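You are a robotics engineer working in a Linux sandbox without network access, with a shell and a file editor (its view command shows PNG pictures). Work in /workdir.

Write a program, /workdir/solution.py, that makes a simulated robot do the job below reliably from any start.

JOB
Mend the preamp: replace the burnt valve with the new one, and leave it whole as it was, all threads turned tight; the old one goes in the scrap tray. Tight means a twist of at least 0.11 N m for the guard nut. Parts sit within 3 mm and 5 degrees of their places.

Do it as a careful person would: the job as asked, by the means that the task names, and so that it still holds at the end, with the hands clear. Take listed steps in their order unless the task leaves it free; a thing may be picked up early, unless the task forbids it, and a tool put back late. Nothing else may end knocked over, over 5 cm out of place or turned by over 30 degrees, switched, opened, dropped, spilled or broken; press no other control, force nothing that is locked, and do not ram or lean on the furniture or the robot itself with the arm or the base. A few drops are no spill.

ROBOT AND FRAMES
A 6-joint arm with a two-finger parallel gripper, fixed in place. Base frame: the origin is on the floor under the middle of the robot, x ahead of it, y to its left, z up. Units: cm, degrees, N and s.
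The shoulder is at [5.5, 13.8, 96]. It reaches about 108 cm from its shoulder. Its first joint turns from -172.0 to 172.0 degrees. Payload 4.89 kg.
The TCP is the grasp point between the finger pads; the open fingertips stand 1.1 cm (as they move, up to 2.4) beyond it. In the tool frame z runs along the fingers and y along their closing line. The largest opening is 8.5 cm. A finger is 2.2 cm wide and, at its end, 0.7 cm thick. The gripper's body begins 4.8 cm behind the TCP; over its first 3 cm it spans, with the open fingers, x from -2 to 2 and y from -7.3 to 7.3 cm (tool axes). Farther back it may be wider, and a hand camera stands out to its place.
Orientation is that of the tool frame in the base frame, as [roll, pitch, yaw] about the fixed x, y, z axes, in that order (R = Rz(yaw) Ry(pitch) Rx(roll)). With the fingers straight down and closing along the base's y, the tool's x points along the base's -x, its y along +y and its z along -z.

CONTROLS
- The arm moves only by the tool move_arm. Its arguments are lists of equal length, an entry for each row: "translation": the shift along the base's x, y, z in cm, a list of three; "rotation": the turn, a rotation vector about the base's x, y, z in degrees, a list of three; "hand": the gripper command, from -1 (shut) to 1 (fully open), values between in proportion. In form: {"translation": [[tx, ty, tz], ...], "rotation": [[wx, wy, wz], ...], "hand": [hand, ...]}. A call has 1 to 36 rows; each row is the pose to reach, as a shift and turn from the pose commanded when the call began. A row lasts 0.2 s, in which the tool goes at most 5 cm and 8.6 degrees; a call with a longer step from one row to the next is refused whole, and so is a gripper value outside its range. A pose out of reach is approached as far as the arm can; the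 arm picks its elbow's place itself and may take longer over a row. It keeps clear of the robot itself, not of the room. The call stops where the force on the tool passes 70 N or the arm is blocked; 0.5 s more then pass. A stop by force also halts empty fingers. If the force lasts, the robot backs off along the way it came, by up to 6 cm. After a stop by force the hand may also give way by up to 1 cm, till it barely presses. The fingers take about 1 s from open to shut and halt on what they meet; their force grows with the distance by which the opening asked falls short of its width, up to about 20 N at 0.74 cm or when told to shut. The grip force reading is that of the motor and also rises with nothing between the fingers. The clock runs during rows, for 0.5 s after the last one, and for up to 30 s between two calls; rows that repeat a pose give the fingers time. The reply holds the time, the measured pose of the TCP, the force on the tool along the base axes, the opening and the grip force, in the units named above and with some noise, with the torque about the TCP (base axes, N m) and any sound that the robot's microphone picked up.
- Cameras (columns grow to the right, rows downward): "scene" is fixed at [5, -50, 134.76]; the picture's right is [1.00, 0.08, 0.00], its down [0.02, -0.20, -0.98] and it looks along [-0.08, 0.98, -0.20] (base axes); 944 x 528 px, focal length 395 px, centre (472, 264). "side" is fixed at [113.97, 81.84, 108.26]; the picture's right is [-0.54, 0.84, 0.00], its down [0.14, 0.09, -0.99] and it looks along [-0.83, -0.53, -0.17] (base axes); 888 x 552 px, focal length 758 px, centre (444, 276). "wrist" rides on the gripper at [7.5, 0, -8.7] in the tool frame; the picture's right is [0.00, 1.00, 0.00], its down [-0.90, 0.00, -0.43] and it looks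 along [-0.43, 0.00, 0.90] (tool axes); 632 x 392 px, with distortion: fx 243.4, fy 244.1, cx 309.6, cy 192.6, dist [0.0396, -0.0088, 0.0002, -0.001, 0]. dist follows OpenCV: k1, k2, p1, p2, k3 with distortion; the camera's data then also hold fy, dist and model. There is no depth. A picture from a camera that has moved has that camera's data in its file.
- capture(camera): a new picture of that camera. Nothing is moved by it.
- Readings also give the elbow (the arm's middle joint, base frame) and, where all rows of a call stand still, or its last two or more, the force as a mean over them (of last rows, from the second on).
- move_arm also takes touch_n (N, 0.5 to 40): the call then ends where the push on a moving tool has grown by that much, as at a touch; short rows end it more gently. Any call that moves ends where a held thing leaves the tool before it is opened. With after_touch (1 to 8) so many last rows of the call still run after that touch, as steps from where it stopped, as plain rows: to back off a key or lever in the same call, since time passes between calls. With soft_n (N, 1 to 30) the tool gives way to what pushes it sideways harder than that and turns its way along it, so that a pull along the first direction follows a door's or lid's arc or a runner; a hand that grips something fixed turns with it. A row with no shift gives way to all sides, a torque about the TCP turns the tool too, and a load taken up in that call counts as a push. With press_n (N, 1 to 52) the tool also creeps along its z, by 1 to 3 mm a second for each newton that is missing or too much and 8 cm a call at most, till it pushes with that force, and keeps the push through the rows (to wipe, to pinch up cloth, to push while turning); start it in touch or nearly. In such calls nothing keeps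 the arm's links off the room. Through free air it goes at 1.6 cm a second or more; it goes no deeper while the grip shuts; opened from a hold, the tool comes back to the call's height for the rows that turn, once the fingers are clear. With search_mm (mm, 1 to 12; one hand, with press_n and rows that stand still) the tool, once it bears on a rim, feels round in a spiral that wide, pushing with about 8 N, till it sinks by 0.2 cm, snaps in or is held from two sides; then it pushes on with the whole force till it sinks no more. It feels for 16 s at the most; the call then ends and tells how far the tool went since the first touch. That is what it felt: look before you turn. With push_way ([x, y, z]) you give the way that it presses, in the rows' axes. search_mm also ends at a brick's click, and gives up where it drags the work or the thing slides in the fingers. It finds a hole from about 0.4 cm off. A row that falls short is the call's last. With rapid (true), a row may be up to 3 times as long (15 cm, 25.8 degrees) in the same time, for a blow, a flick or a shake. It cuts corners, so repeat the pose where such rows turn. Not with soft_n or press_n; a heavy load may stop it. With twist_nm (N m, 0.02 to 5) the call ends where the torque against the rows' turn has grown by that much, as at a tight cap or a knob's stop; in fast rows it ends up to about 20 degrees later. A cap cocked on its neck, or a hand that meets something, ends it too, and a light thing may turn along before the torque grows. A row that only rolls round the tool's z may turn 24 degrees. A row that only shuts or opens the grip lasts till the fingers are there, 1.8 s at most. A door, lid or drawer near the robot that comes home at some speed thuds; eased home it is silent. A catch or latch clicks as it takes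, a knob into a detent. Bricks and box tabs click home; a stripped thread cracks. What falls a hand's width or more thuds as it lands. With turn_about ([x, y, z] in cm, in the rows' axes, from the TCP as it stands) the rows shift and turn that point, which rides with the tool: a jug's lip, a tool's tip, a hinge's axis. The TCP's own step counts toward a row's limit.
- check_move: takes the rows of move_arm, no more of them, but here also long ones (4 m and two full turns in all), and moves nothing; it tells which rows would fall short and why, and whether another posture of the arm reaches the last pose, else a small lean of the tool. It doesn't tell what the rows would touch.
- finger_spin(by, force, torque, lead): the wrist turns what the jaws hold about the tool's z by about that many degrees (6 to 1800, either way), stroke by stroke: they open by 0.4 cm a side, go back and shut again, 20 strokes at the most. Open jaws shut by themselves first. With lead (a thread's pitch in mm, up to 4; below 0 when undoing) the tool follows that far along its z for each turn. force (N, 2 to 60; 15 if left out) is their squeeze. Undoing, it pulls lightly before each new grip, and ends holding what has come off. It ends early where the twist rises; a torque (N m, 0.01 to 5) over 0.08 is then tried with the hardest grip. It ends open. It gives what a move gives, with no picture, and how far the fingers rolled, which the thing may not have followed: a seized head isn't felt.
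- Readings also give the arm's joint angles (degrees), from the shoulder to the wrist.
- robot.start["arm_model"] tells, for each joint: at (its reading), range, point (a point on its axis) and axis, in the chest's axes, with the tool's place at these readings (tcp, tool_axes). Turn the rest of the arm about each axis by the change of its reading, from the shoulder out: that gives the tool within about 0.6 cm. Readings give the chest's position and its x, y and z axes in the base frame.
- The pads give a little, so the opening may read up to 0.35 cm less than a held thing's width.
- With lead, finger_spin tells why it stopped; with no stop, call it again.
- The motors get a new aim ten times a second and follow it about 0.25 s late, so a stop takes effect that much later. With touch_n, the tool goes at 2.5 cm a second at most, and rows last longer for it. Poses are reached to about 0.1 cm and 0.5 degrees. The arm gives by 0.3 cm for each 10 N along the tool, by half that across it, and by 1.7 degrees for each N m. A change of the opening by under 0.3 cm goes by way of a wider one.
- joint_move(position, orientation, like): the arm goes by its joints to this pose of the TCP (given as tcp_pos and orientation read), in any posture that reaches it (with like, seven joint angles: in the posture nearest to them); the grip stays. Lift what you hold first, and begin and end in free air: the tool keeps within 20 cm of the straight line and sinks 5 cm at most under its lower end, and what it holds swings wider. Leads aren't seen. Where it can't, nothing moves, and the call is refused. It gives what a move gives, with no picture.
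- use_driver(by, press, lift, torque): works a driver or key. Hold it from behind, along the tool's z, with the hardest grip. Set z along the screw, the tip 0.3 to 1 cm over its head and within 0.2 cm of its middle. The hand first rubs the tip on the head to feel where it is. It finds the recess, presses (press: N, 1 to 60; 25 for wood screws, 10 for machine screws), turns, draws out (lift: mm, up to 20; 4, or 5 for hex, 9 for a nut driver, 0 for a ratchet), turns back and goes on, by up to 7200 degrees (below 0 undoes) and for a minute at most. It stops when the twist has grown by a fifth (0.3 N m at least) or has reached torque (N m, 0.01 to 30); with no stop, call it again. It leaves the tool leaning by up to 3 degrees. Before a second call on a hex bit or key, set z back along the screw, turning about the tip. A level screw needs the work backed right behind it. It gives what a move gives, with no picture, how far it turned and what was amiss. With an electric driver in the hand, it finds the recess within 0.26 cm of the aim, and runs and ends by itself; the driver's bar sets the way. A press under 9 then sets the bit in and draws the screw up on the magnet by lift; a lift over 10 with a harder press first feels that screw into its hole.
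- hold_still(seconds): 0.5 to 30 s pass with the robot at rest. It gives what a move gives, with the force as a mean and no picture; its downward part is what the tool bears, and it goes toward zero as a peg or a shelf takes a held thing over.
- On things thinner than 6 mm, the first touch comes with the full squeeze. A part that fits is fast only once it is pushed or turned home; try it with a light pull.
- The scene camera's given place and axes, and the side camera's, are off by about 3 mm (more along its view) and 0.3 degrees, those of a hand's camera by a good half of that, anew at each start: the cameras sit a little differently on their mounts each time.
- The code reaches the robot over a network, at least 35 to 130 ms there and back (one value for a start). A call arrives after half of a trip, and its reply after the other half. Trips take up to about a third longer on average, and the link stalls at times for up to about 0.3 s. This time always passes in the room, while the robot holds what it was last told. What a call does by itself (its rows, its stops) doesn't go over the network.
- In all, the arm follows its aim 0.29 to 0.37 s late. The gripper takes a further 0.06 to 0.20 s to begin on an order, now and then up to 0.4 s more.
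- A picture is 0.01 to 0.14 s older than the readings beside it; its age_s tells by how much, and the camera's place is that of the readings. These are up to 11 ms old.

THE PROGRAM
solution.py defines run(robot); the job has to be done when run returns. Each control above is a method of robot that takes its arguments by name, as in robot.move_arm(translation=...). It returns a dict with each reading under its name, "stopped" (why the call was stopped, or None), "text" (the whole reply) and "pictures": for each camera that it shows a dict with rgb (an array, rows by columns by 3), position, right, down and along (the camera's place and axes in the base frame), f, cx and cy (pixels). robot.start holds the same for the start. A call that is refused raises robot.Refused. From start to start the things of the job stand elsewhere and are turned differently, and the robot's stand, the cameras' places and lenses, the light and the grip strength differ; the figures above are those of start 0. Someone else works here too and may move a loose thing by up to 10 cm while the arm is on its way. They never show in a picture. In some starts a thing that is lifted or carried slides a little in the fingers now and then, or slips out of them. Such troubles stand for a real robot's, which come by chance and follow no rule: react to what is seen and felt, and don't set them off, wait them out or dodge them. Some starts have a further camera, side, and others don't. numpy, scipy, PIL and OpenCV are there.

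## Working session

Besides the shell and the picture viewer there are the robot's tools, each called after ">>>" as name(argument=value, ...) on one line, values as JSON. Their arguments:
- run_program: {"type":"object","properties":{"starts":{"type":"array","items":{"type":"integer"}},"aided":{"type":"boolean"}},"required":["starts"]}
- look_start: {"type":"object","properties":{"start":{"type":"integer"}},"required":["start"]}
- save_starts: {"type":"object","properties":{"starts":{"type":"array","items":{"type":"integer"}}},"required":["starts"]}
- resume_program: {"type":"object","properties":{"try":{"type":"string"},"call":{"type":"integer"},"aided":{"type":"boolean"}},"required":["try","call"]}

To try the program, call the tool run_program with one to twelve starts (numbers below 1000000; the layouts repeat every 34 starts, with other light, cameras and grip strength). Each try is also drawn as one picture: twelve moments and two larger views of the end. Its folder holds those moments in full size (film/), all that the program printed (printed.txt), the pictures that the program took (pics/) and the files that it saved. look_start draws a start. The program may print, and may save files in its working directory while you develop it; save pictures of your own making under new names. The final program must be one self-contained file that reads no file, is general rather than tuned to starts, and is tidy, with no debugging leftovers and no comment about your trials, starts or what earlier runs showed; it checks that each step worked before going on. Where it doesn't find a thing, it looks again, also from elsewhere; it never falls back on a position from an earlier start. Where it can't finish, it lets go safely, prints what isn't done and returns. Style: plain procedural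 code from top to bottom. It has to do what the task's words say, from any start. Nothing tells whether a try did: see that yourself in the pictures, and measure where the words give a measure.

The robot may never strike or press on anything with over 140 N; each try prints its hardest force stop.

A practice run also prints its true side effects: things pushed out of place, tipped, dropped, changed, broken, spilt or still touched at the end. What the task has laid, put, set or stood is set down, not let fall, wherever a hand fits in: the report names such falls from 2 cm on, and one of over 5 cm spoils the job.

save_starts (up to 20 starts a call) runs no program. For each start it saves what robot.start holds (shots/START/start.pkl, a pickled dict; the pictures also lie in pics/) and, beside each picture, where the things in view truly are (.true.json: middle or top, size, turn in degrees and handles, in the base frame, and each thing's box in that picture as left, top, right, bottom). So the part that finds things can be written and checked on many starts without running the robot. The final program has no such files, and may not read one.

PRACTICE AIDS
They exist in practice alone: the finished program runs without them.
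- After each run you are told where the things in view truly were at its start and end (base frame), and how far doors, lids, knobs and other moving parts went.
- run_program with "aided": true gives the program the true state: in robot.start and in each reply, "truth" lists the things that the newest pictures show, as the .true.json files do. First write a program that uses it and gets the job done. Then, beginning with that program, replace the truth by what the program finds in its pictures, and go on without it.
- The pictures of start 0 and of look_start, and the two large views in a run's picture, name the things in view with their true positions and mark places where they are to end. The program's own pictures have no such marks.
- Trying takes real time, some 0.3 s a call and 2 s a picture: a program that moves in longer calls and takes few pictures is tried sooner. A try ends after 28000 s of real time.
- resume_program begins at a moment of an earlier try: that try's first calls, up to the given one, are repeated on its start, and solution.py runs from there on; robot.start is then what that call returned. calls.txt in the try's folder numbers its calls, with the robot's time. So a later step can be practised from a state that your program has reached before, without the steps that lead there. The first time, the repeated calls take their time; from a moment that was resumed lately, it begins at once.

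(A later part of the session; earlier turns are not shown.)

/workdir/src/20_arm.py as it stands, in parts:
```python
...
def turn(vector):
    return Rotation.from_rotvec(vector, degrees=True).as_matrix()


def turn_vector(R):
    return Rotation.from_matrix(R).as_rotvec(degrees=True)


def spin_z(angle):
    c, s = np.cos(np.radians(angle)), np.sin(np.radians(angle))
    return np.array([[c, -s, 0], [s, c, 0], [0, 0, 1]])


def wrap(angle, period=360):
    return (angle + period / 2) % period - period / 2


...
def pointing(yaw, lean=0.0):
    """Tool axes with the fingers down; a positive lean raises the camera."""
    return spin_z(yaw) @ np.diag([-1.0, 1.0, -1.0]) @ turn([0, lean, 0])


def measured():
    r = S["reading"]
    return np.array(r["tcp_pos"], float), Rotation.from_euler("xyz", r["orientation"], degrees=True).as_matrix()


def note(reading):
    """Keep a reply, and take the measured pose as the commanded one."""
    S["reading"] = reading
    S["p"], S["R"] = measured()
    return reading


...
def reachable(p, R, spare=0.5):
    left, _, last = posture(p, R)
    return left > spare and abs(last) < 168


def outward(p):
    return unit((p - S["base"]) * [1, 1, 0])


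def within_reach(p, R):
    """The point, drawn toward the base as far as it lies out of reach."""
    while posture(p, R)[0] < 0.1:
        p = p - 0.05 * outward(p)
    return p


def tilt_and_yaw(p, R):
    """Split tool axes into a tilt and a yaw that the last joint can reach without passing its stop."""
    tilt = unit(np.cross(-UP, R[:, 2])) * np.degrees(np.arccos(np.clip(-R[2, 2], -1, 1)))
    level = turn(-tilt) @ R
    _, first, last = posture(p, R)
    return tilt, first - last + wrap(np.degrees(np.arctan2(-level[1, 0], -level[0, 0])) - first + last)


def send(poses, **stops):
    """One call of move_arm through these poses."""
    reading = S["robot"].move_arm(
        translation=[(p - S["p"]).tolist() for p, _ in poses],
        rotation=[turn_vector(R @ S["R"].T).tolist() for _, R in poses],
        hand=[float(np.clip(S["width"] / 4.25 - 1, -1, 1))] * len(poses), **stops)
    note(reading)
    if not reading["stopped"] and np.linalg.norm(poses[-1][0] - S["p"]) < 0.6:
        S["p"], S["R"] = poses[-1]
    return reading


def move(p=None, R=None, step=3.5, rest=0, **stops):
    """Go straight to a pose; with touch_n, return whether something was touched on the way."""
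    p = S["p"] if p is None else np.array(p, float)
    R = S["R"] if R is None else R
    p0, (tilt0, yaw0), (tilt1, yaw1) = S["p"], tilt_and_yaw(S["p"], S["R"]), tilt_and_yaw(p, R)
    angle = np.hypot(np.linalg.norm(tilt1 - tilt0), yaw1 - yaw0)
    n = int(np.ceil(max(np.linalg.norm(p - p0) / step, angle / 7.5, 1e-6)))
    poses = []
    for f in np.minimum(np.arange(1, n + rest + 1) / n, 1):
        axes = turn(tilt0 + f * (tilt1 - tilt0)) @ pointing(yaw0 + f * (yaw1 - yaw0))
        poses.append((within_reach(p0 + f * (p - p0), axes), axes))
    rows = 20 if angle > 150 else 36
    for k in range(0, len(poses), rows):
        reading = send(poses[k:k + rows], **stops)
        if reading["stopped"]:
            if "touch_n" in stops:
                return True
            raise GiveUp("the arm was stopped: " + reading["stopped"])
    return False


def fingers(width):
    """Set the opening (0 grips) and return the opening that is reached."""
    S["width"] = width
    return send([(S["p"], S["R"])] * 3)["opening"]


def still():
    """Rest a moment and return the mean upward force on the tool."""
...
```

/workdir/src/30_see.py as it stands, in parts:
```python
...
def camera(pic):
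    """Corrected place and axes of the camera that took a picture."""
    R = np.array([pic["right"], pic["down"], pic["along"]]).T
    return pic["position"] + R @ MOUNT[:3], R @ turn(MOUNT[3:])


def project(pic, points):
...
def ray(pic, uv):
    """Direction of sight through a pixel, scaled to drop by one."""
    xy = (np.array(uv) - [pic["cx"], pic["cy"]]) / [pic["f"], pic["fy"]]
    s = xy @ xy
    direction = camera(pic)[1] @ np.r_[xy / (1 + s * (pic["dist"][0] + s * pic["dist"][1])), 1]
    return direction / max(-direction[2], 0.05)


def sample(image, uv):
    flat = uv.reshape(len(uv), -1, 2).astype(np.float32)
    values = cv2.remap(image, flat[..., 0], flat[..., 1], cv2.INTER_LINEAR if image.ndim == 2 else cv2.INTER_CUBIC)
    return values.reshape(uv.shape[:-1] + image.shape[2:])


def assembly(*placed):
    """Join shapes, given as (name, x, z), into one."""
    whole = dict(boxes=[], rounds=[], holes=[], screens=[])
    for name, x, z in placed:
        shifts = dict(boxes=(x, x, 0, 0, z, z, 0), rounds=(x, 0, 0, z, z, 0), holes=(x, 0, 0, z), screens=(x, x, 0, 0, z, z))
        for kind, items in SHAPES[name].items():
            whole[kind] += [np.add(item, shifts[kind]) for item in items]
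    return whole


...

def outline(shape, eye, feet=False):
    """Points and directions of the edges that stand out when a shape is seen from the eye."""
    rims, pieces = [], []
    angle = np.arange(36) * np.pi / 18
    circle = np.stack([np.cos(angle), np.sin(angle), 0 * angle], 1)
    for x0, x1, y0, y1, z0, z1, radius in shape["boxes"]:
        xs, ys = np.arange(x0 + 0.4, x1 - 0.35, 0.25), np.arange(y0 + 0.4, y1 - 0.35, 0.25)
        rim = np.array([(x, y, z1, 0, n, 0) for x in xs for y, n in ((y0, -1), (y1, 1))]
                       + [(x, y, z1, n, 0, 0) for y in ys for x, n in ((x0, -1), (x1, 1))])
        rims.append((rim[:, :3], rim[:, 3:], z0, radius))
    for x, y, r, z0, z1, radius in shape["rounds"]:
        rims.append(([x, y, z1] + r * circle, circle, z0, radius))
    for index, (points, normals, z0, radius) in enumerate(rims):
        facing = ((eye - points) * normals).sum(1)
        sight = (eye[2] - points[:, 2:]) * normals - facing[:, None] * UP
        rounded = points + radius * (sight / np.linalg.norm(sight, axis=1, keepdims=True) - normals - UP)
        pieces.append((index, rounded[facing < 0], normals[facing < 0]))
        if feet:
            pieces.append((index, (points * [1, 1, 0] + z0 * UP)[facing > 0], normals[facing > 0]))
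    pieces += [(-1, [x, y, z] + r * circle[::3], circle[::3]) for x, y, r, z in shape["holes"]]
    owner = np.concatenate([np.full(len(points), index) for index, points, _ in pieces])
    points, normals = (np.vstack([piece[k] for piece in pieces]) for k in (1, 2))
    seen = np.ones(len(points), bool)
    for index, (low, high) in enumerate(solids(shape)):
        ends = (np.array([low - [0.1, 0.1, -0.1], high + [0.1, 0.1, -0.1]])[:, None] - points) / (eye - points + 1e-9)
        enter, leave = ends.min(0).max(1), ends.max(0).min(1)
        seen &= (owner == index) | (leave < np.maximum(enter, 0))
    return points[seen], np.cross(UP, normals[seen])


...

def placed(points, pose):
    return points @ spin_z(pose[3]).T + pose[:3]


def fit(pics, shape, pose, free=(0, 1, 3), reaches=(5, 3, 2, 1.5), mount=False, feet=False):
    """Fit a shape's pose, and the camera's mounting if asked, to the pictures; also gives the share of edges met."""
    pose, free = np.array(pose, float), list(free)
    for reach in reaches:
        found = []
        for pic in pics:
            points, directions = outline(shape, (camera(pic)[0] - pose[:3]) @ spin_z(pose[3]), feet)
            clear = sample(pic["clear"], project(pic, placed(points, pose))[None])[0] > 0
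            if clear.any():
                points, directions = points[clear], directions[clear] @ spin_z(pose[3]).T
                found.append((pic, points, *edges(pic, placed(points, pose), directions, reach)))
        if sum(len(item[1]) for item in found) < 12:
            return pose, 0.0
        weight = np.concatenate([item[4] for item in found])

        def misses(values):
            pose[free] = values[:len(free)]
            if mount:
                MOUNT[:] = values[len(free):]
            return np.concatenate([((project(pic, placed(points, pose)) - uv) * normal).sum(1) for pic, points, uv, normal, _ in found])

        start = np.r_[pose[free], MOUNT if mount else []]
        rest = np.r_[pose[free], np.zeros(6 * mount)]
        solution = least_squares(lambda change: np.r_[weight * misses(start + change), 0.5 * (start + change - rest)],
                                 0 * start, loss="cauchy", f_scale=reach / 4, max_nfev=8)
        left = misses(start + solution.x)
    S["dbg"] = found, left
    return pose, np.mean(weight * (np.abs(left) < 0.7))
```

View /workdir/pics/v.png

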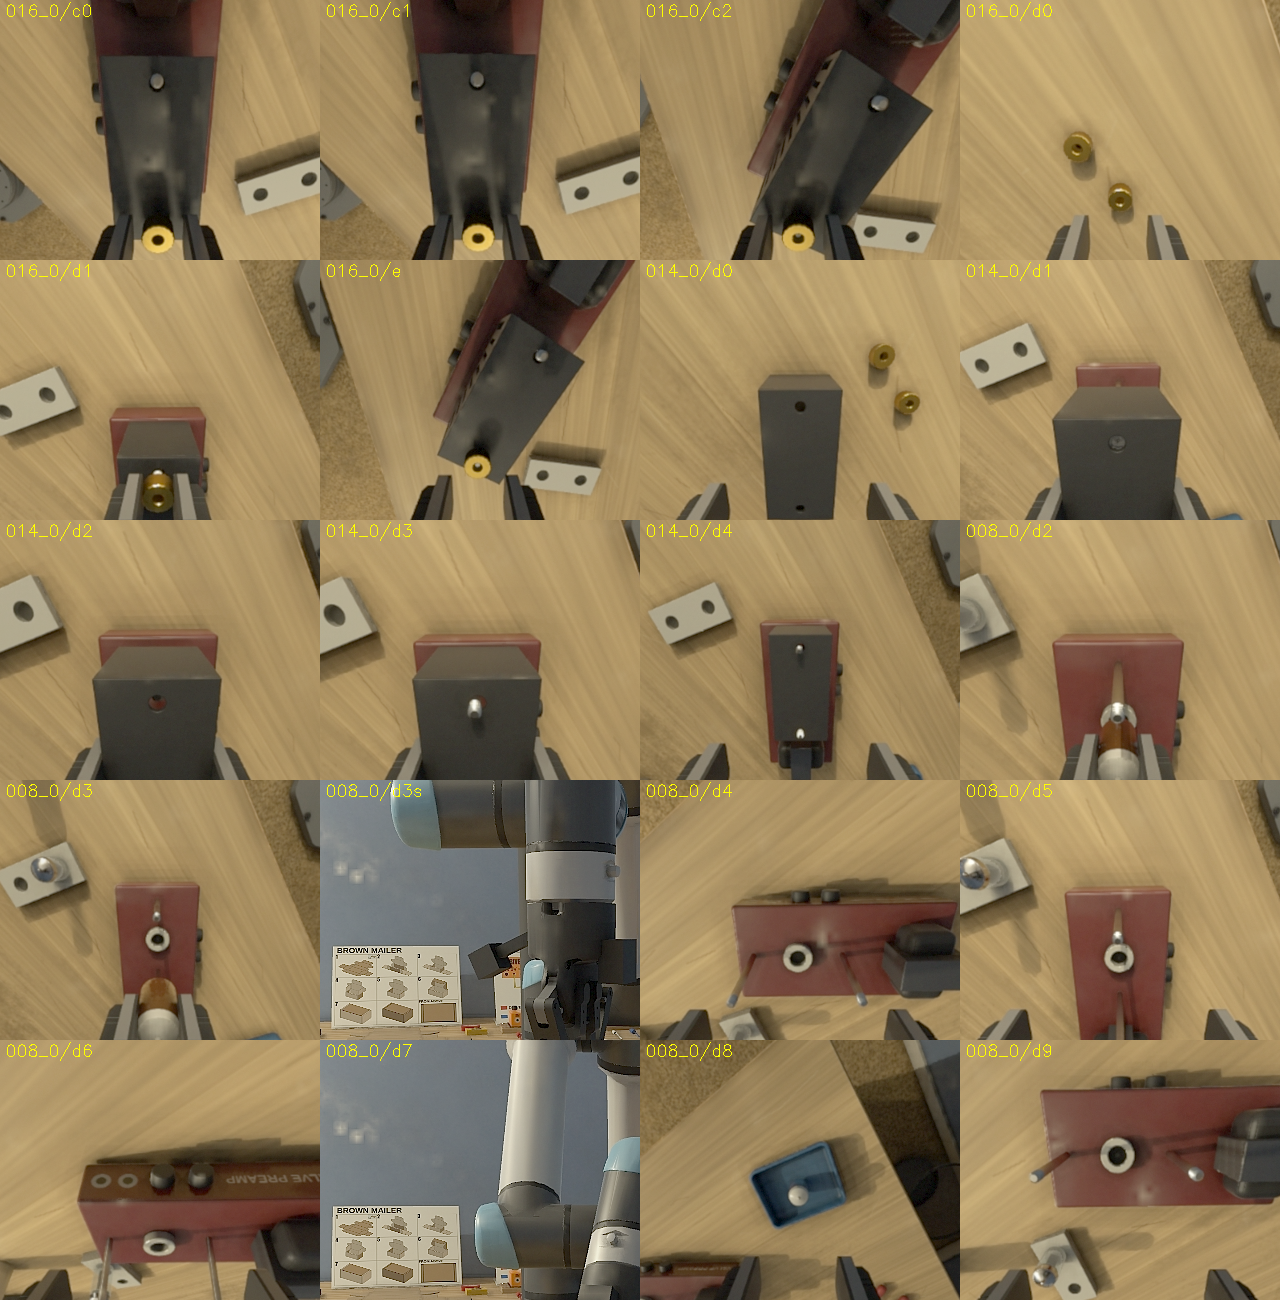

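```bash
cd /workdir && cat > src/10_head.py <<'EOF'
"""Replace the burnt valve of the preamp, working from the wrist camera and from touch.

Lengths are in cm and angles in degrees. A pose is [x, y, z of the foot, yaw].
"""
from itertools import permutations, product

import cv2
import numpy as np
from scipy.optimize import least_squares
from scipy.spatial.transform import Rotation

UP = np.array([0.0, 0.0, 1.0])
S = {}                  # the robot, its commanded pose, its last reading, its load and what is known of the bench
WHERE = {}              # the pose of each thing that stands on the bench
FITTED = set()          # the parts that are on the preamp
MOUNT = np.zeros(6)     # correction to the wrist camera's given place and axes


class GiveUp(Exception):
    """A step could not be done."""


class Dropped(Exception):
    """The load has left the fingers."""

EOF
cat > src/15_parts.py <<'EOF'

# ---------------------------------------------------------------- the things

CHASSIS_TOP, GUARD_TOP, STUD_TOP, NUT_TOP, STUD_X = 3.9, 10.5, 11.3, 11.7, 3.6
HOLE_SPACING, HOLDER_FLOOR, TRAY_FLOOR = 4.4, 0.6, 0.4
# Shapes, each from its own foot. The preamp's origin is under its socket, the holder's under its valve.
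# Box: x0, x1, y0, y1, z0, z1, edge radius. Round: x, y, radius, z0, z1, edge radius. Hole: x, y, radius, z.
# A screen is a box that takes up room but has no edges to go by.
SHAPES = {
    "chassis": dict(boxes=[(-11.99, 4.99, -3.99, 3.99, 0, CHASSIS_TOP, 0.25)],
                    rounds=[(0, 0, 1.13, CHASSIS_TOP, 4.7, 0.05)], holes=[(0, 0, 0.68, 4.68)],
                    screens=[(-11.6, -6.6, -2.7, 2.7, CHASSIS_TOP, 9)]),
    "stud": dict(screens=[(-0.25, 0.25, -0.25, 0.25, CHASSIS_TOP, STUD_TOP)]),
    "guard": dict(boxes=[(-4.6, 4.6, -2.4, 2.4, 0, 6.61, 0)], holes=[(-STUD_X, 0, 0.28, 6.6), (STUD_X, 0, 0.28, 6.6)]),
    "nut": dict(rounds=[(0, 0, 0.82, 0, 1.2, 0.01)], holes=[(0, 0, 0.28, 1.2)]),
    "shield": dict(rounds=[(0, 0, 1.43, 0, 5.8, 0.1)], holes=[(0, 0, 0.49, 5.78)]),
    "valve": dict(screens=[(-1.05, 1.05, -1.05, 1.05, 0, 5.2)]),
    "holder": dict(boxes=[(-1.8, 6.2, -1.8, 1.8, 0, 1.2, 0.02)], holes=[(HOLE_SPACING, 0, 0.66, 1.2)],
                   screens=[(-1, 1, -1, 1, 1.2, 5.8)]),
    "tray": dict(boxes=[(-4.75, 4.75, -3.75, 3.75, 0, 2.2, 0.1)]),
}
# Where each part's foot belongs on the preamp: x, z.
SEATS = {"inner nut": (-STUD_X, GUARD_TOP), "outer nut": (STUD_X, GUARD_TOP), "guard": (0, CHASSIS_TOP),
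         "shield": (0, CHASSIS_TOP), "burnt valve": (0, 4.1), "new valve": (0, 4.1)}
# From a part's foot: its width, the TCP's height in the grip and the height of the face that meets the preamp first.
# From its seat: how high it stands when it has missed, and when it has gone on. Last, the push that sends it home.
PARTS = {
    "nut": dict(width=1.7, grip=2.6, lead=0, missed=0.8, on=0.5, push=3),
    "guard": dict(width=4.8, grip=5.9, lead=6.5, missed=0.95, on=0, push=5),
    "shield": dict(width=2.9, grip=5.6, lead=0, missed=0.8, on=0, push=5),
    "valve": dict(width=2.1, grip=4.9, lead=0, missed=0.6, on=0, push=9),
}
# Ranges of log(red/green), log(green/blue) and log(green), each less that of the bench's wood.
COLOURS = {
    "red": ((0.15, 2), (-0.8, -0.1), (-3, -0.3)),
    "blue": ((-2, -0.5), (-2, -0.55), (-2, 0.3)),
    "pale": ((-0.28, -0.1), (-0.5, -0.22), (-0.5, 1)),
    "dark": ((-0.32, -0.1), (-0.65, -0.25), (-3, -0.55)),
    "steel": ((-0.38, -0.12), (-0.75, -0.27), (-2, 1)),
    "brass": ((-0.2, 0.25), (0.13, 2), (-2, 1)),
    "wood": ((-0.09, 0.09), (-0.16, 0.12), (-1.0, 0.4)),
}
# The face by which a thing is spotted: colour, length, width, height, and its middle from the thing's origin.
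LOOKS = {
    "preamp": ("red", 17, 8, CHASSIS_TOP, np.array([-3.5, 0, 0])),
    "guard": ("dark", 9.2, 4.8, 6.6, np.zeros(3)),
    "shield": ("steel", 2.9, 2.9, 5.8, np.zeros(3)),
    "nut": ("brass", 1.7, 1.7, 1.2, np.zeros(3)),
    "holder": ("pale", 8, 3.6, 1.2, np.array([HOLE_SPACING / 2, 0, 0])),
    "tray": ("blue", 9.5, 7.5, 1.6, np.zeros(3)),
}


def kind(name):
    return name.split()[-1]


def shape_of(name):
    """A thing's shape; the preamp's includes the parts that are on it."""
    pieces = [(kind(name), 0, 0)]
    if name == "preamp":
        pieces = [("chassis", 0, 0), ("stud", -STUD_X, 0), ("stud", STUD_X, 0)]
        pieces += [(kind(part), *SEATS[part]) for part in sorted(FITTED)]
    whole = dict(boxes=[], rounds=[], holes=[], screens=[])
    for piece, x, z in pieces:
        shifts = dict(boxes=(x, x, 0, 0, z, z, 0), rounds=(x, 0, 0, z, z, 0), holes=(x, 0, 0, z), screens=(x, x, 0, 0, z, z))
        for form, items in SHAPES[piece].items():
            whole[form] += [np.add(item, shifts[form]) for item in items]
    return whole


def solids(shape):
    """Bounding boxes of a shape's pieces, as (low corner, high corner)."""
    boxes = [b[:6] for b in shape["boxes"]] + [(x - r, x + r, y - r, y + r, z0, z1) for x, y, r, z0, z1, _ in shape["rounds"]]
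    return [(np.array(b[0::2]), np.array(b[1::2])) for b in boxes + shape["screens"]]


def placed(points, pose):
    return points @ spin_z(pose[3]).T + pose[:3]


def seat(name):
    """The pose at which a part belongs on the preamp."""
    x, z = SEATS[name]
    return np.r_[placed(np.array([x, 0, z]), WHERE["preamp"]), WHERE["preamp"][3]]


def hand_solids(narrow, wide):
    """The fingers, their links, the body and the camera as boxes in the tool frame, over a range of openings."""
    boxes = []
    for side in (-1, 1):
        boxes += [((-1.15, side * narrow / 2, -1.4), (1.15, side * (wide / 2 + 0.9), np.interp(narrow, (3, 5.5, 8.5), (2.4, 2, 1.2)))),
                  ((-2, side * min(narrow / 2, 2), -4.8), (2, side * (wide / 2 + 3), -1.4))]
    return boxes + [((-2, -7.3, -7.8), (2, 7.3, -4.8)), ((-4, -7.3, -14), (4, 7.3, -7.8)), ((-6.5, -2.5, -14), (10, 2.5, -8))]

EOF
python3 - <<'EOF'
import re
s=open('/workdir/src/30_see.py').read()
a=s.index('def assembly'); b=s.index('def outline')
s=s[:a]+s[b:]
a=s.index('def placed'); b=s.index('def fit(')
s=s[:a]+s[b:]
open('/workdir/src/30_see.py','w').write(s)
s=open('/workdir/src/20_arm.py').read()
a=s.index('def send(')
s=s[:a]+'''def send(poses, **stops):
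    """One call of move_arm through these poses."""
    reading = S["robot"].move_arm(
        translation=[(p - S["p"]).tolist() for p, _ in poses],
        rotation=[turn_vector(R @ S["R"].T).tolist() for _, R in poses],
        hand=[float(np.clip(S["width"] / 4.25 - 1, -1, 1))] * len(poses), **stops)
    note(reading)
    if not reading["stopped"] and np.linalg.norm(poses[-1][0] - S["p"]) < 0.6:
        S["p"], S["R"] = poses[-1]
    if S["load"] and reading["opening"] < PARTS[kind(S["load"])]["width"] - 0.6:
        raise Dropped(S["load"])
    return reading


def move(p=None, R=None, step=3.5, rest=0, **stops):
    """Go straight to a pose; with touch_n, return whether something was touched on the way."""
    p = S["p"] if p is None else np.array(p, float)
    R = S["R"] if R is None else R
    p0, (tilt0, yaw0), (tilt1, yaw1) = S["p"], tilt_and_yaw(S["p"], S["R"]), tilt_and_yaw(p, R)
    angle = np.hypot(np.linalg.norm(tilt1 - tilt0), yaw1 - yaw0)
    n = int(np.ceil(max(np.linalg.norm(p - p0) / step, angle / 7.5, 1e-6)))
    poses = []
    for f in np.minimum(np.arange(1, n + rest + 1) / n, 1):
        axes = turn(tilt0 + f * (tilt1 - tilt0)) @ pointing(yaw0 + f * (yaw1 - yaw0))
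        poses.append((within_reach(p0 + f * (p - p0), axes), axes))
    rows = 20 if angle > 150 else 36
    for k in range(0, len(poses), rows):
        reading = send(poses[k:k + rows], **stops)
        if reading["stopped"]:
            if "touch_n" in stops:
                return True
            raise GiveUp("the arm was stopped: " + reading["stopped"])
    return False


def fingers(width):
    """Set the opening (0 grips) and return the opening that is reached."""
    S["width"] = width
    return send([(S["p"], S["R"])] * 3)["opening"]


def settle(point, R, offset=np.zeros(3), tolerance=0.04):
    """Bring a point of the tool frame to a place, trimming the command till the measured pose agrees."""
    move(point - R @ offset, R, step=1, rest=1)
    for _ in range(6):
        at, axes = measured()
        miss, twist = point - at - axes @ offset, turn_vector(R @ axes.T)
        if np.linalg.norm(miss[:2]) < tolerance and abs(miss[2]) < 0.12 and np.linalg.norm(twist) < 0.5:
            return
        trim = turn(0.5 * twist)
        move(S["p"] + 0.7 * miss - (trim @ axes - axes) @ offset, trim @ S["R"], rest=1)


def safe_height():
    """Lowest height of the TCP at which the hand and its load pass over the preamp."""
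    return S["bench"] + NUT_TOP + 1.2 + (PARTS[kind(S["load"])]["grip"] if S["load"] else 2.4)


def rise():
    if S["p"][2] < safe_height() - 0.3:
        move([*S["p"][:2], safe_height()], step=1.5)


def travel(p, R, rest=0):
    """Rise to a safe height and cross over to the point above p."""
    rise()
    move([*p[:2], max(safe_height(), p[2])], R, rest=rest)

'''
open('/workdir/src/20_arm.py','w').write(s)
EOF
cat > src/35_look.py <<'EOF'

# ---------------------------------------------------------------- taking pictures

def corners(low, high):
    return np.array(list(product(*zip(low, high))), float)


def develop(pic, clear):
    """Add to a picture its linear light, its tones against the bench's wood, and the mask of what is in clear view."""
    rgb = pic["rgb"].astype(np.float32) + 4
    red, green, blue = np.log(cv2.GaussianBlur(rgb, (0, 0), 0.8)).transpose(2, 0, 1)
    tones = np.dstack([red - green, green - blue, green])
    wood = (clear > 0) & (np.abs(tones[..., 0] - 0.26) < 0.18) & (np.abs(tones[..., 1] - 0.58) < 0.3)
    if wood.sum() > 2000:
        S["wood"] = np.median(tones[wood & (green >= np.median(green[wood]))], 0)
    return dict(pic, clear=clear, tones=tones - S["wood"], light=cv2.GaussianBlur((rgb / 255) ** 2.2, (0, 0), 0.6))


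def look(wanted=None):
    """A picture from the wrist, in which the hand and all known things but the wanted one are masked."""
    pic = S["robot"].capture(camera="wrist")["pictures"]["wrist"]
    (at, axes), opening = measured(), S["reading"]["opening"]
    hulls = [at + corners(*box) @ axes.T for box in hand_solids(opening, opening)[:5]]
    if not S["load"] or wanted != S["load"]:
        for name in set(WHERE) - {wanted}:
            hulls += [placed(corners(*box), WHERE[name]) for box in solids(shape_of(name))]
        for box in solids(shape_of(S["load"])) if S["load"] else []:
            hulls.append(at + (S["foot"] + corners(*box) @ S["upright"].T) @ axes.T)
    clear = np.ones(pic["rgb"].shape[:2], np.uint8)
    for hull in hulls:
        cv2.fillConvexPoly(clear, cv2.convexHull(np.clip(project(pic, hull), -5000, 5000).astype(np.int32)), 0)
    return develop(pic, cv2.erode(clear, np.ones((7, 7)), borderValue=0))


def viewpoint(target, yaws, ahead, height):
    """The tool pose that puts the target that far to the camera's side, at the first of the yaws that reach allows."""
    choices = []
    for rank, yaw in enumerate(yaws):
        R = pointing(yaw)
        wish = np.r_[target[:2], max(safe_height(), S["bench"] + height)] - ahead * R[:, 0]
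        p = within_reach(wish + 0.3 * outward(wish), R) - 0.3 * outward(wish)
        off = (wish - p) @ R
        choices.append((0.4 * rank + abs(off[0]) + 0.3 * abs(off[1]) + 100 * (not reachable(p, R, 0)), rank, p, R))
    return min(choices)[2:]


def look_at(name, target, yaws, ahead=7.5, height=0.0):
    travel(*viewpoint(target, yaws, ahead, height), rest=2)
    return look(name)


def heading():
    """The tool's present yaw, followed by ever more different ones."""
    return tilt_and_yaw(S["p"], S["R"])[1] + np.array([0, 30, -30, 60, -60, 90, -90, 120, -120, 150, -150, 180])


def look_outs(name):
    """Pictures of the bench from high up, from one place after another."""
    for bearing, distance in ((35, 76), (15, 70), (55, 70), (35, 60), (45, 80), (-10, 66)):
        place = S["base"] + spin_z(bearing) @ [distance, 0, 14]
        move([*S["p"][:2], max(S["p"][2], place[2] - 8)], step=2.5)
        move(place, pointing(bearing), rest=2)
        yield look(name)

EOF
cat > src/40_find.py <<'EOF'

# ---------------------------------------------------------------- finding things

def coloured(pic, colour):
    low, high = np.array(COLOURS[colour]).T
    return (((pic["tones"] > low) & (pic["tones"] < high)).all(2) & (pic["clear"] > 0)).astype(np.float32)


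def level_grid(centre, half, cell):
    """Points of a level square round the centre; rows follow y and columns x."""
    x, y = np.meshgrid(*[np.arange(-half, half + cell / 2, cell)] * 2)
    return np.dstack([x, y, 0 * x]) + centre


def share(pic, colour, points, pose):
    """Of these points of a thing that are in clear view, the part that shows this colour."""
    uv = project(pic, placed(np.array(points, float), pose))[None]
    return sample(coloured(pic, colour), uv).sum() / max(sample(pic["clear"], uv).sum(), 0.3 * len(points))


def patches(pic, name, count=3):
    """Poses at which a patch of the thing's colour and size shows in a picture, with their scores."""
    colour, length, width, height, middle = LOOKS[kind(name)]
    cell = min(0.3, width / 8)
    place, R = camera(pic)
    drop = place[2] - S["bench"] - height
    grid = level_grid(place + drop * (R[:, 2] * [0.6, 0.6, 0] - UP), min(1.2 * drop, 50), cell)
    mask = sample(coloured(pic, colour), project(pic, grid))
    stamp = level_grid(np.zeros(3), cell * np.ceil((np.hypot(length, width) / 2 + 1) / cell), cell)
    yaws, scores = np.arange(0, 180, 6) if length > width else [0], []
    for yaw in yaws:
        x, y, _ = np.abs(stamp @ spin_z(yaw)).transpose(2, 0, 1)
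        beyond = np.maximum(x - length / 2, y - width / 2) if length > width else np.hypot(x, y) - width / 2
        inside, band = beyond < 0, (beyond > 0) & (beyond < 1)
        kernel = np.float32(inside / inside.sum() - band / band.sum())
        scores.append(cv2.filter2D(mask, -1, kernel, borderType=cv2.BORDER_CONSTANT))
    score, best, poses = np.max(scores, 0), np.argmax(scores, 0), []
    for _ in range(count):
        at = np.unravel_index(score.argmax(), score.shape)
        if score[at] < 0.15:
            break
        for yaw in yaws[best[at]] + np.array([0, 180] if middle.any() else [0]):
            poses.append((score[at], np.r_[grid[at] - height * UP - spin_z(yaw) @ middle, yaw]))
        score[np.linalg.norm(grid - grid[at], axis=2) < width] = 0
    return poses


def closed_preamps(pic):
    """Poses of the closed preamp, with their merit, from each two brass spots that could be its nuts."""
    mask = cv2.morphologyEx(coloured(pic, "brass").astype(np.uint8), cv2.MORPH_CLOSE, np.ones((3, 3)))
    _, _, stats, centres = cv2.connectedComponentsWithStats(mask)
    spots = [ray(pic, centres[k]) for k in np.argsort(-stats[:, 4])[1:15] if stats[k, 4] >= 8]
    lid = [(x, y, GUARD_TOP) for x in (-1.5, 0, 1.5) for y in (-1.5, 0, 1.5)]
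    deck = [(x, y, CHASSIS_TOP) for x in range(-11, 5) for y in (-3.3, 3.3)]
    found = []
    for a, b in permutations(spots, 2):
        drop = 2 * STUD_X / np.linalg.norm(b - a)
        foot = camera(pic)[0] + drop * (a + b) / 2 - (NUT_TOP - 0.2) * UP
        pose = np.r_[foot, np.degrees(np.arctan2(b[1] - a[1], b[0] - a[0]))]
        if 10 < drop < 70 and share(pic, "dark", lid, pose) > 0.6:
            pose, merit = fit([pic], shape_of("preamp"), pose, free=(0, 1, 2, 3), reaches=(3, 2, 1.5))
            found.append((merit + share(pic, "red", deck, pose), pose))
    return found


def right_way_round(pic, name, pose):
    """A penalty for taking one end of the holder or the preamp for the other."""
    if name == "holder":
        angle = np.arange(24) * np.pi / 12
        ring = np.stack([HOLE_SPACING + 1.05 * np.cos(angle), 1.05 * np.sin(angle), 1.2 + 0 * angle], 1)
        return -sample(pic["tones"], project(pic, placed(ring, pose))[None])[0].std(0).sum()
    if name == "preamp":
        return -share(pic, "red", [(x, y, 8) for x in (-10, -9, -8) for y in (-1, 0, 1)], pose)
    return 0.0


def measure(pics, name, pose, reaches=(5, 3, 2, 1.5)):
    return fit(pics, shape_of(name), pose, free=(0, 1) if kind(name) in ("nut", "shield") else (0, 1, 3), reaches=reaches)


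def sightings(pic, name):
    """Poses at which a picture seems to show a thing, the likeliest first."""
    found = []
    for score, pose in patches(pic, name):
        pose, merit = measure([pic], name, pose, reaches=(6, 4, 2, 1.5))
        if merit > 0.3:
            found.append((score + merit + right_way_round(pic, name, pose), pose))
    return [pose for _, pose in sorted(found, key=lambda item: -item[0])]


def is_there(pic, name, pose, merit):
    """Whether a fitted pose agrees with a picture in its edges and its colour."""
    colour, length, width, height, middle = LOOKS[kind(name)]
    face = [middle + (x * length, y * width, height) for x in np.linspace(-0.3, 0.3, 7) for y in np.linspace(-0.4, 0.4, 7)]
    return merit > 0.5 and share(pic, colour, face, pose) > (0.15 if name == "preamp" else 0.4)


def inspect(name, pose, yaws):
    """Measure a thing from close above the pose; None if it is not there."""
    for _ in range(2):
        if name == "preamp":
            pics = [look_at(name, pose, pose[3] + np.array([90, -90, 60, -60, 120, -120]), ahead=7),
                    look_at(name, pose, pose[3] + np.array([0, 180]), ahead=6)]
        else:
            pics = [look_at(name, placed(LOOKS[kind(name)][4], pose), yaws)]
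        found, merit = measure(pics, name, pose, reaches=(8, 5, 3, 2, 1.5))
        if name == "holder":
            other = np.r_[placed(np.array([HOLE_SPACING, 0, 0]), found), found[3] + 180]
            if right_way_round(pics[0], name, other) > right_way_round(pics[0], name, found):
                found, merit = measure(pics, name, other)
        if not all(is_there(pic, name, found, measure([pic], name, found, reaches=(1.5,))[1]) for pic in pics):
            return None
        if np.linalg.norm(found[:2] - pose[:2]) < 1.5:
            break
        pose = found
    return found


def overviews(name):
    """Pictures in which to seek a thing: round its last place first, if it has one."""
    if name in WHERE:
        for turned in (0, 90, 180):
            yield look_at(name, WHERE[name], heading() + turned, ahead=5, height=28)
    yield from look_outs(name)


def locate(name, yaws=None):
    """Bring a thing's pose up to date; if it is not at its last place, seek it."""
    yaws = heading() if yaws is None else yaws
    last = WHERE.get(name)
    found = None if last is None else inspect(name, last, yaws)
    views, tried = overviews(name), []
    while found is None:
        pic = next(views, None)
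        if pic is None:
            raise GiveUp(f"the {name} was not found")
        for pose in sightings(pic, name)[:2]:
            if found is None and sum(np.linalg.norm(pose[:2] - old[:2]) < 2 for old in tried) < 2:
                tried.append(pose)
                found = inspect(name, pose, yaws)
    if name == "guard":
        found[3] = last[3] + wrap(found[3] - last[3], 180)
    WHERE[name] = found
    return found


def still_there(name):
    """Look from where the hand is, and give the thing's pose if it has stayed at its place."""
    pic = look(name)
    pose, merit = measure([pic], name, WHERE[name], reaches=(3, 2, 1.5))
    return pose if merit > 0.4 and np.linalg.norm(pose[:2] - WHERE[name][:2]) < 0.4 else None


def find_preamp():
    """Find the closed preamp, learn the bench's height from it, and true up the camera's mounting on it."""
    for pic in look_outs("preamp"):
        merit, pose = max(closed_preamps(pic), key=lambda item: item[0], default=(0, None))
        if merit < 0.95:
            continue
        S["bench"] = pose[2] + 1
        pics = [look_at("preamp", pose, pose[3] + np.array([90, -90]), ahead=6, height=27)]
        merit, pose = max(closed_preamps(pics[0]), key=lambda item: item[0], default=(0, None))
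        if merit < 0.95:
            continue
        S["bench"] = pose[2] + 0.5
        for yaw, ahead, height in ((180, 4, 25), (180, 3, 0), (135, 4, 18), (90, 7.5, 0), (45, 4, 18), (0, 4, 25), (0, 3, 0)):
            pics.append(look_at("preamp", pose, pose[3] + yaw + np.array([0, 180]), ahead, height))
        shape = shape_of("preamp")
        pose, _ = fit(pics, shape, pose, reaches=(8, 6, 4, 3), mount=True)
        if min(fit([pic], shape, pose, reaches=(1.5,))[1] for pic in pics) < 0.4:
            MOUNT[:] = 0
            continue
        fingers(0)
        travel(pose[:3], S["R"])
        if move(pose[:3] + (GUARD_TOP + 1.2) * UP, step=0.15, touch_n=2):
            pose[2] = S["bench"] = measured()[0][2] - 2.4 - GUARD_TOP
            WHERE["preamp"], _ = fit(pics, shape, pose, reaches=(6, 4, 3, 2, 1.5, 1.5), mount=True)
        rise()
        fingers(8.5)
        if "preamp" in WHERE:
            return
    raise GiveUp("the preamp was not found")


def bare_bench(pic, grid):
    """For each point of a grid on the bench, how far it is from anything that a picture does not show as plain wood."""
    shade = cv2.GaussianBlur(np.log(pic["rgb"][..., 1].astype(np.float32) + 4), (0, 0), 0.7)
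    dy, dx = np.gradient(shade)
    xx, xy, yy = (cv2.GaussianBlur(product_, (0, 0), 3) for product_ in (dx * dx, dx * dy, dy * dy))
    speckle = np.sqrt(np.maximum((xx + yy) / 2 - np.hypot((xx - yy) / 2, xy), 0))
    plain = cv2.medianBlur((coloured(pic, "wood") * (speckle < 0.008)).astype(np.uint8), 5)
    bare = cv2.copyMakeBorder(sample(plain, project(pic, grid)), 1, 1, 1, 1, cv2.BORDER_CONSTANT, value=0)
    return cv2.distanceTransform(bare, cv2.DIST_L2, 5)[1:-1, 1:-1] * (grid[0, 1, 0] - grid[0, 0, 0])

EOF
grep -n "tensor\|eig" t*.py | head; cat t11.py
```

```text
from lab import *
ims=[]
for f in ('021_start0/001_s0','021_start6/001_s0','021_start15/001_s0','022_start10/001_survey22','022_start0/001_survey22','018_start2/s1'):
    p=load(f'runs/{f}.pkl'); g=level_grid([65,30,76],45,.3); uv=project(p,g)
    l=p['tones'][...,2]
    l=cv2.GaussianBlur(l,(0,0),.7); gx=cv2.Sobel(l,-1,1,0)/8; gy=cv2.Sobel(l,-1,0,1)/8
    a,b,c=(cv2.GaussianBlur(v,(0,0),3) for v in(gx*gx,gy*gy,gx*gy)); small=np.sqrt(np.maximum((a+b)/2-np.sqrt(((a-b)/2)**2+c*c),0)); big=np.sqrt((a+b)/2+np.sqrt(((a-b)/2)**2+c*c))
    cl=sample(p['clear'],uv)>0
    ims.append(sample(p['rgb'],uv)*cl[...,None])
    ims.append(np.dstack([sample(coloured(p,'wood'),uv)*255]*3).astype(np.uint8))
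    ims.append(cv2.applyColorMap(np.clip(sample(small,uv)/.012*255,0,255).astype(np.uint8),cv2.COLORMAP_JET)[:,:,::-1]*cl[...,None])
    ims.append(cv2.applyColorMap(np.clip(sample(big,uv)/.05*255,0,255).astype(np.uint8),cv2.COLORMAP_JET)[:,:,::-1]*cl[...,None])
out([cv2.resize(i[::-1],(200,200),interpolation=cv2.INTER_AREA) for i in ims],8,1)
```

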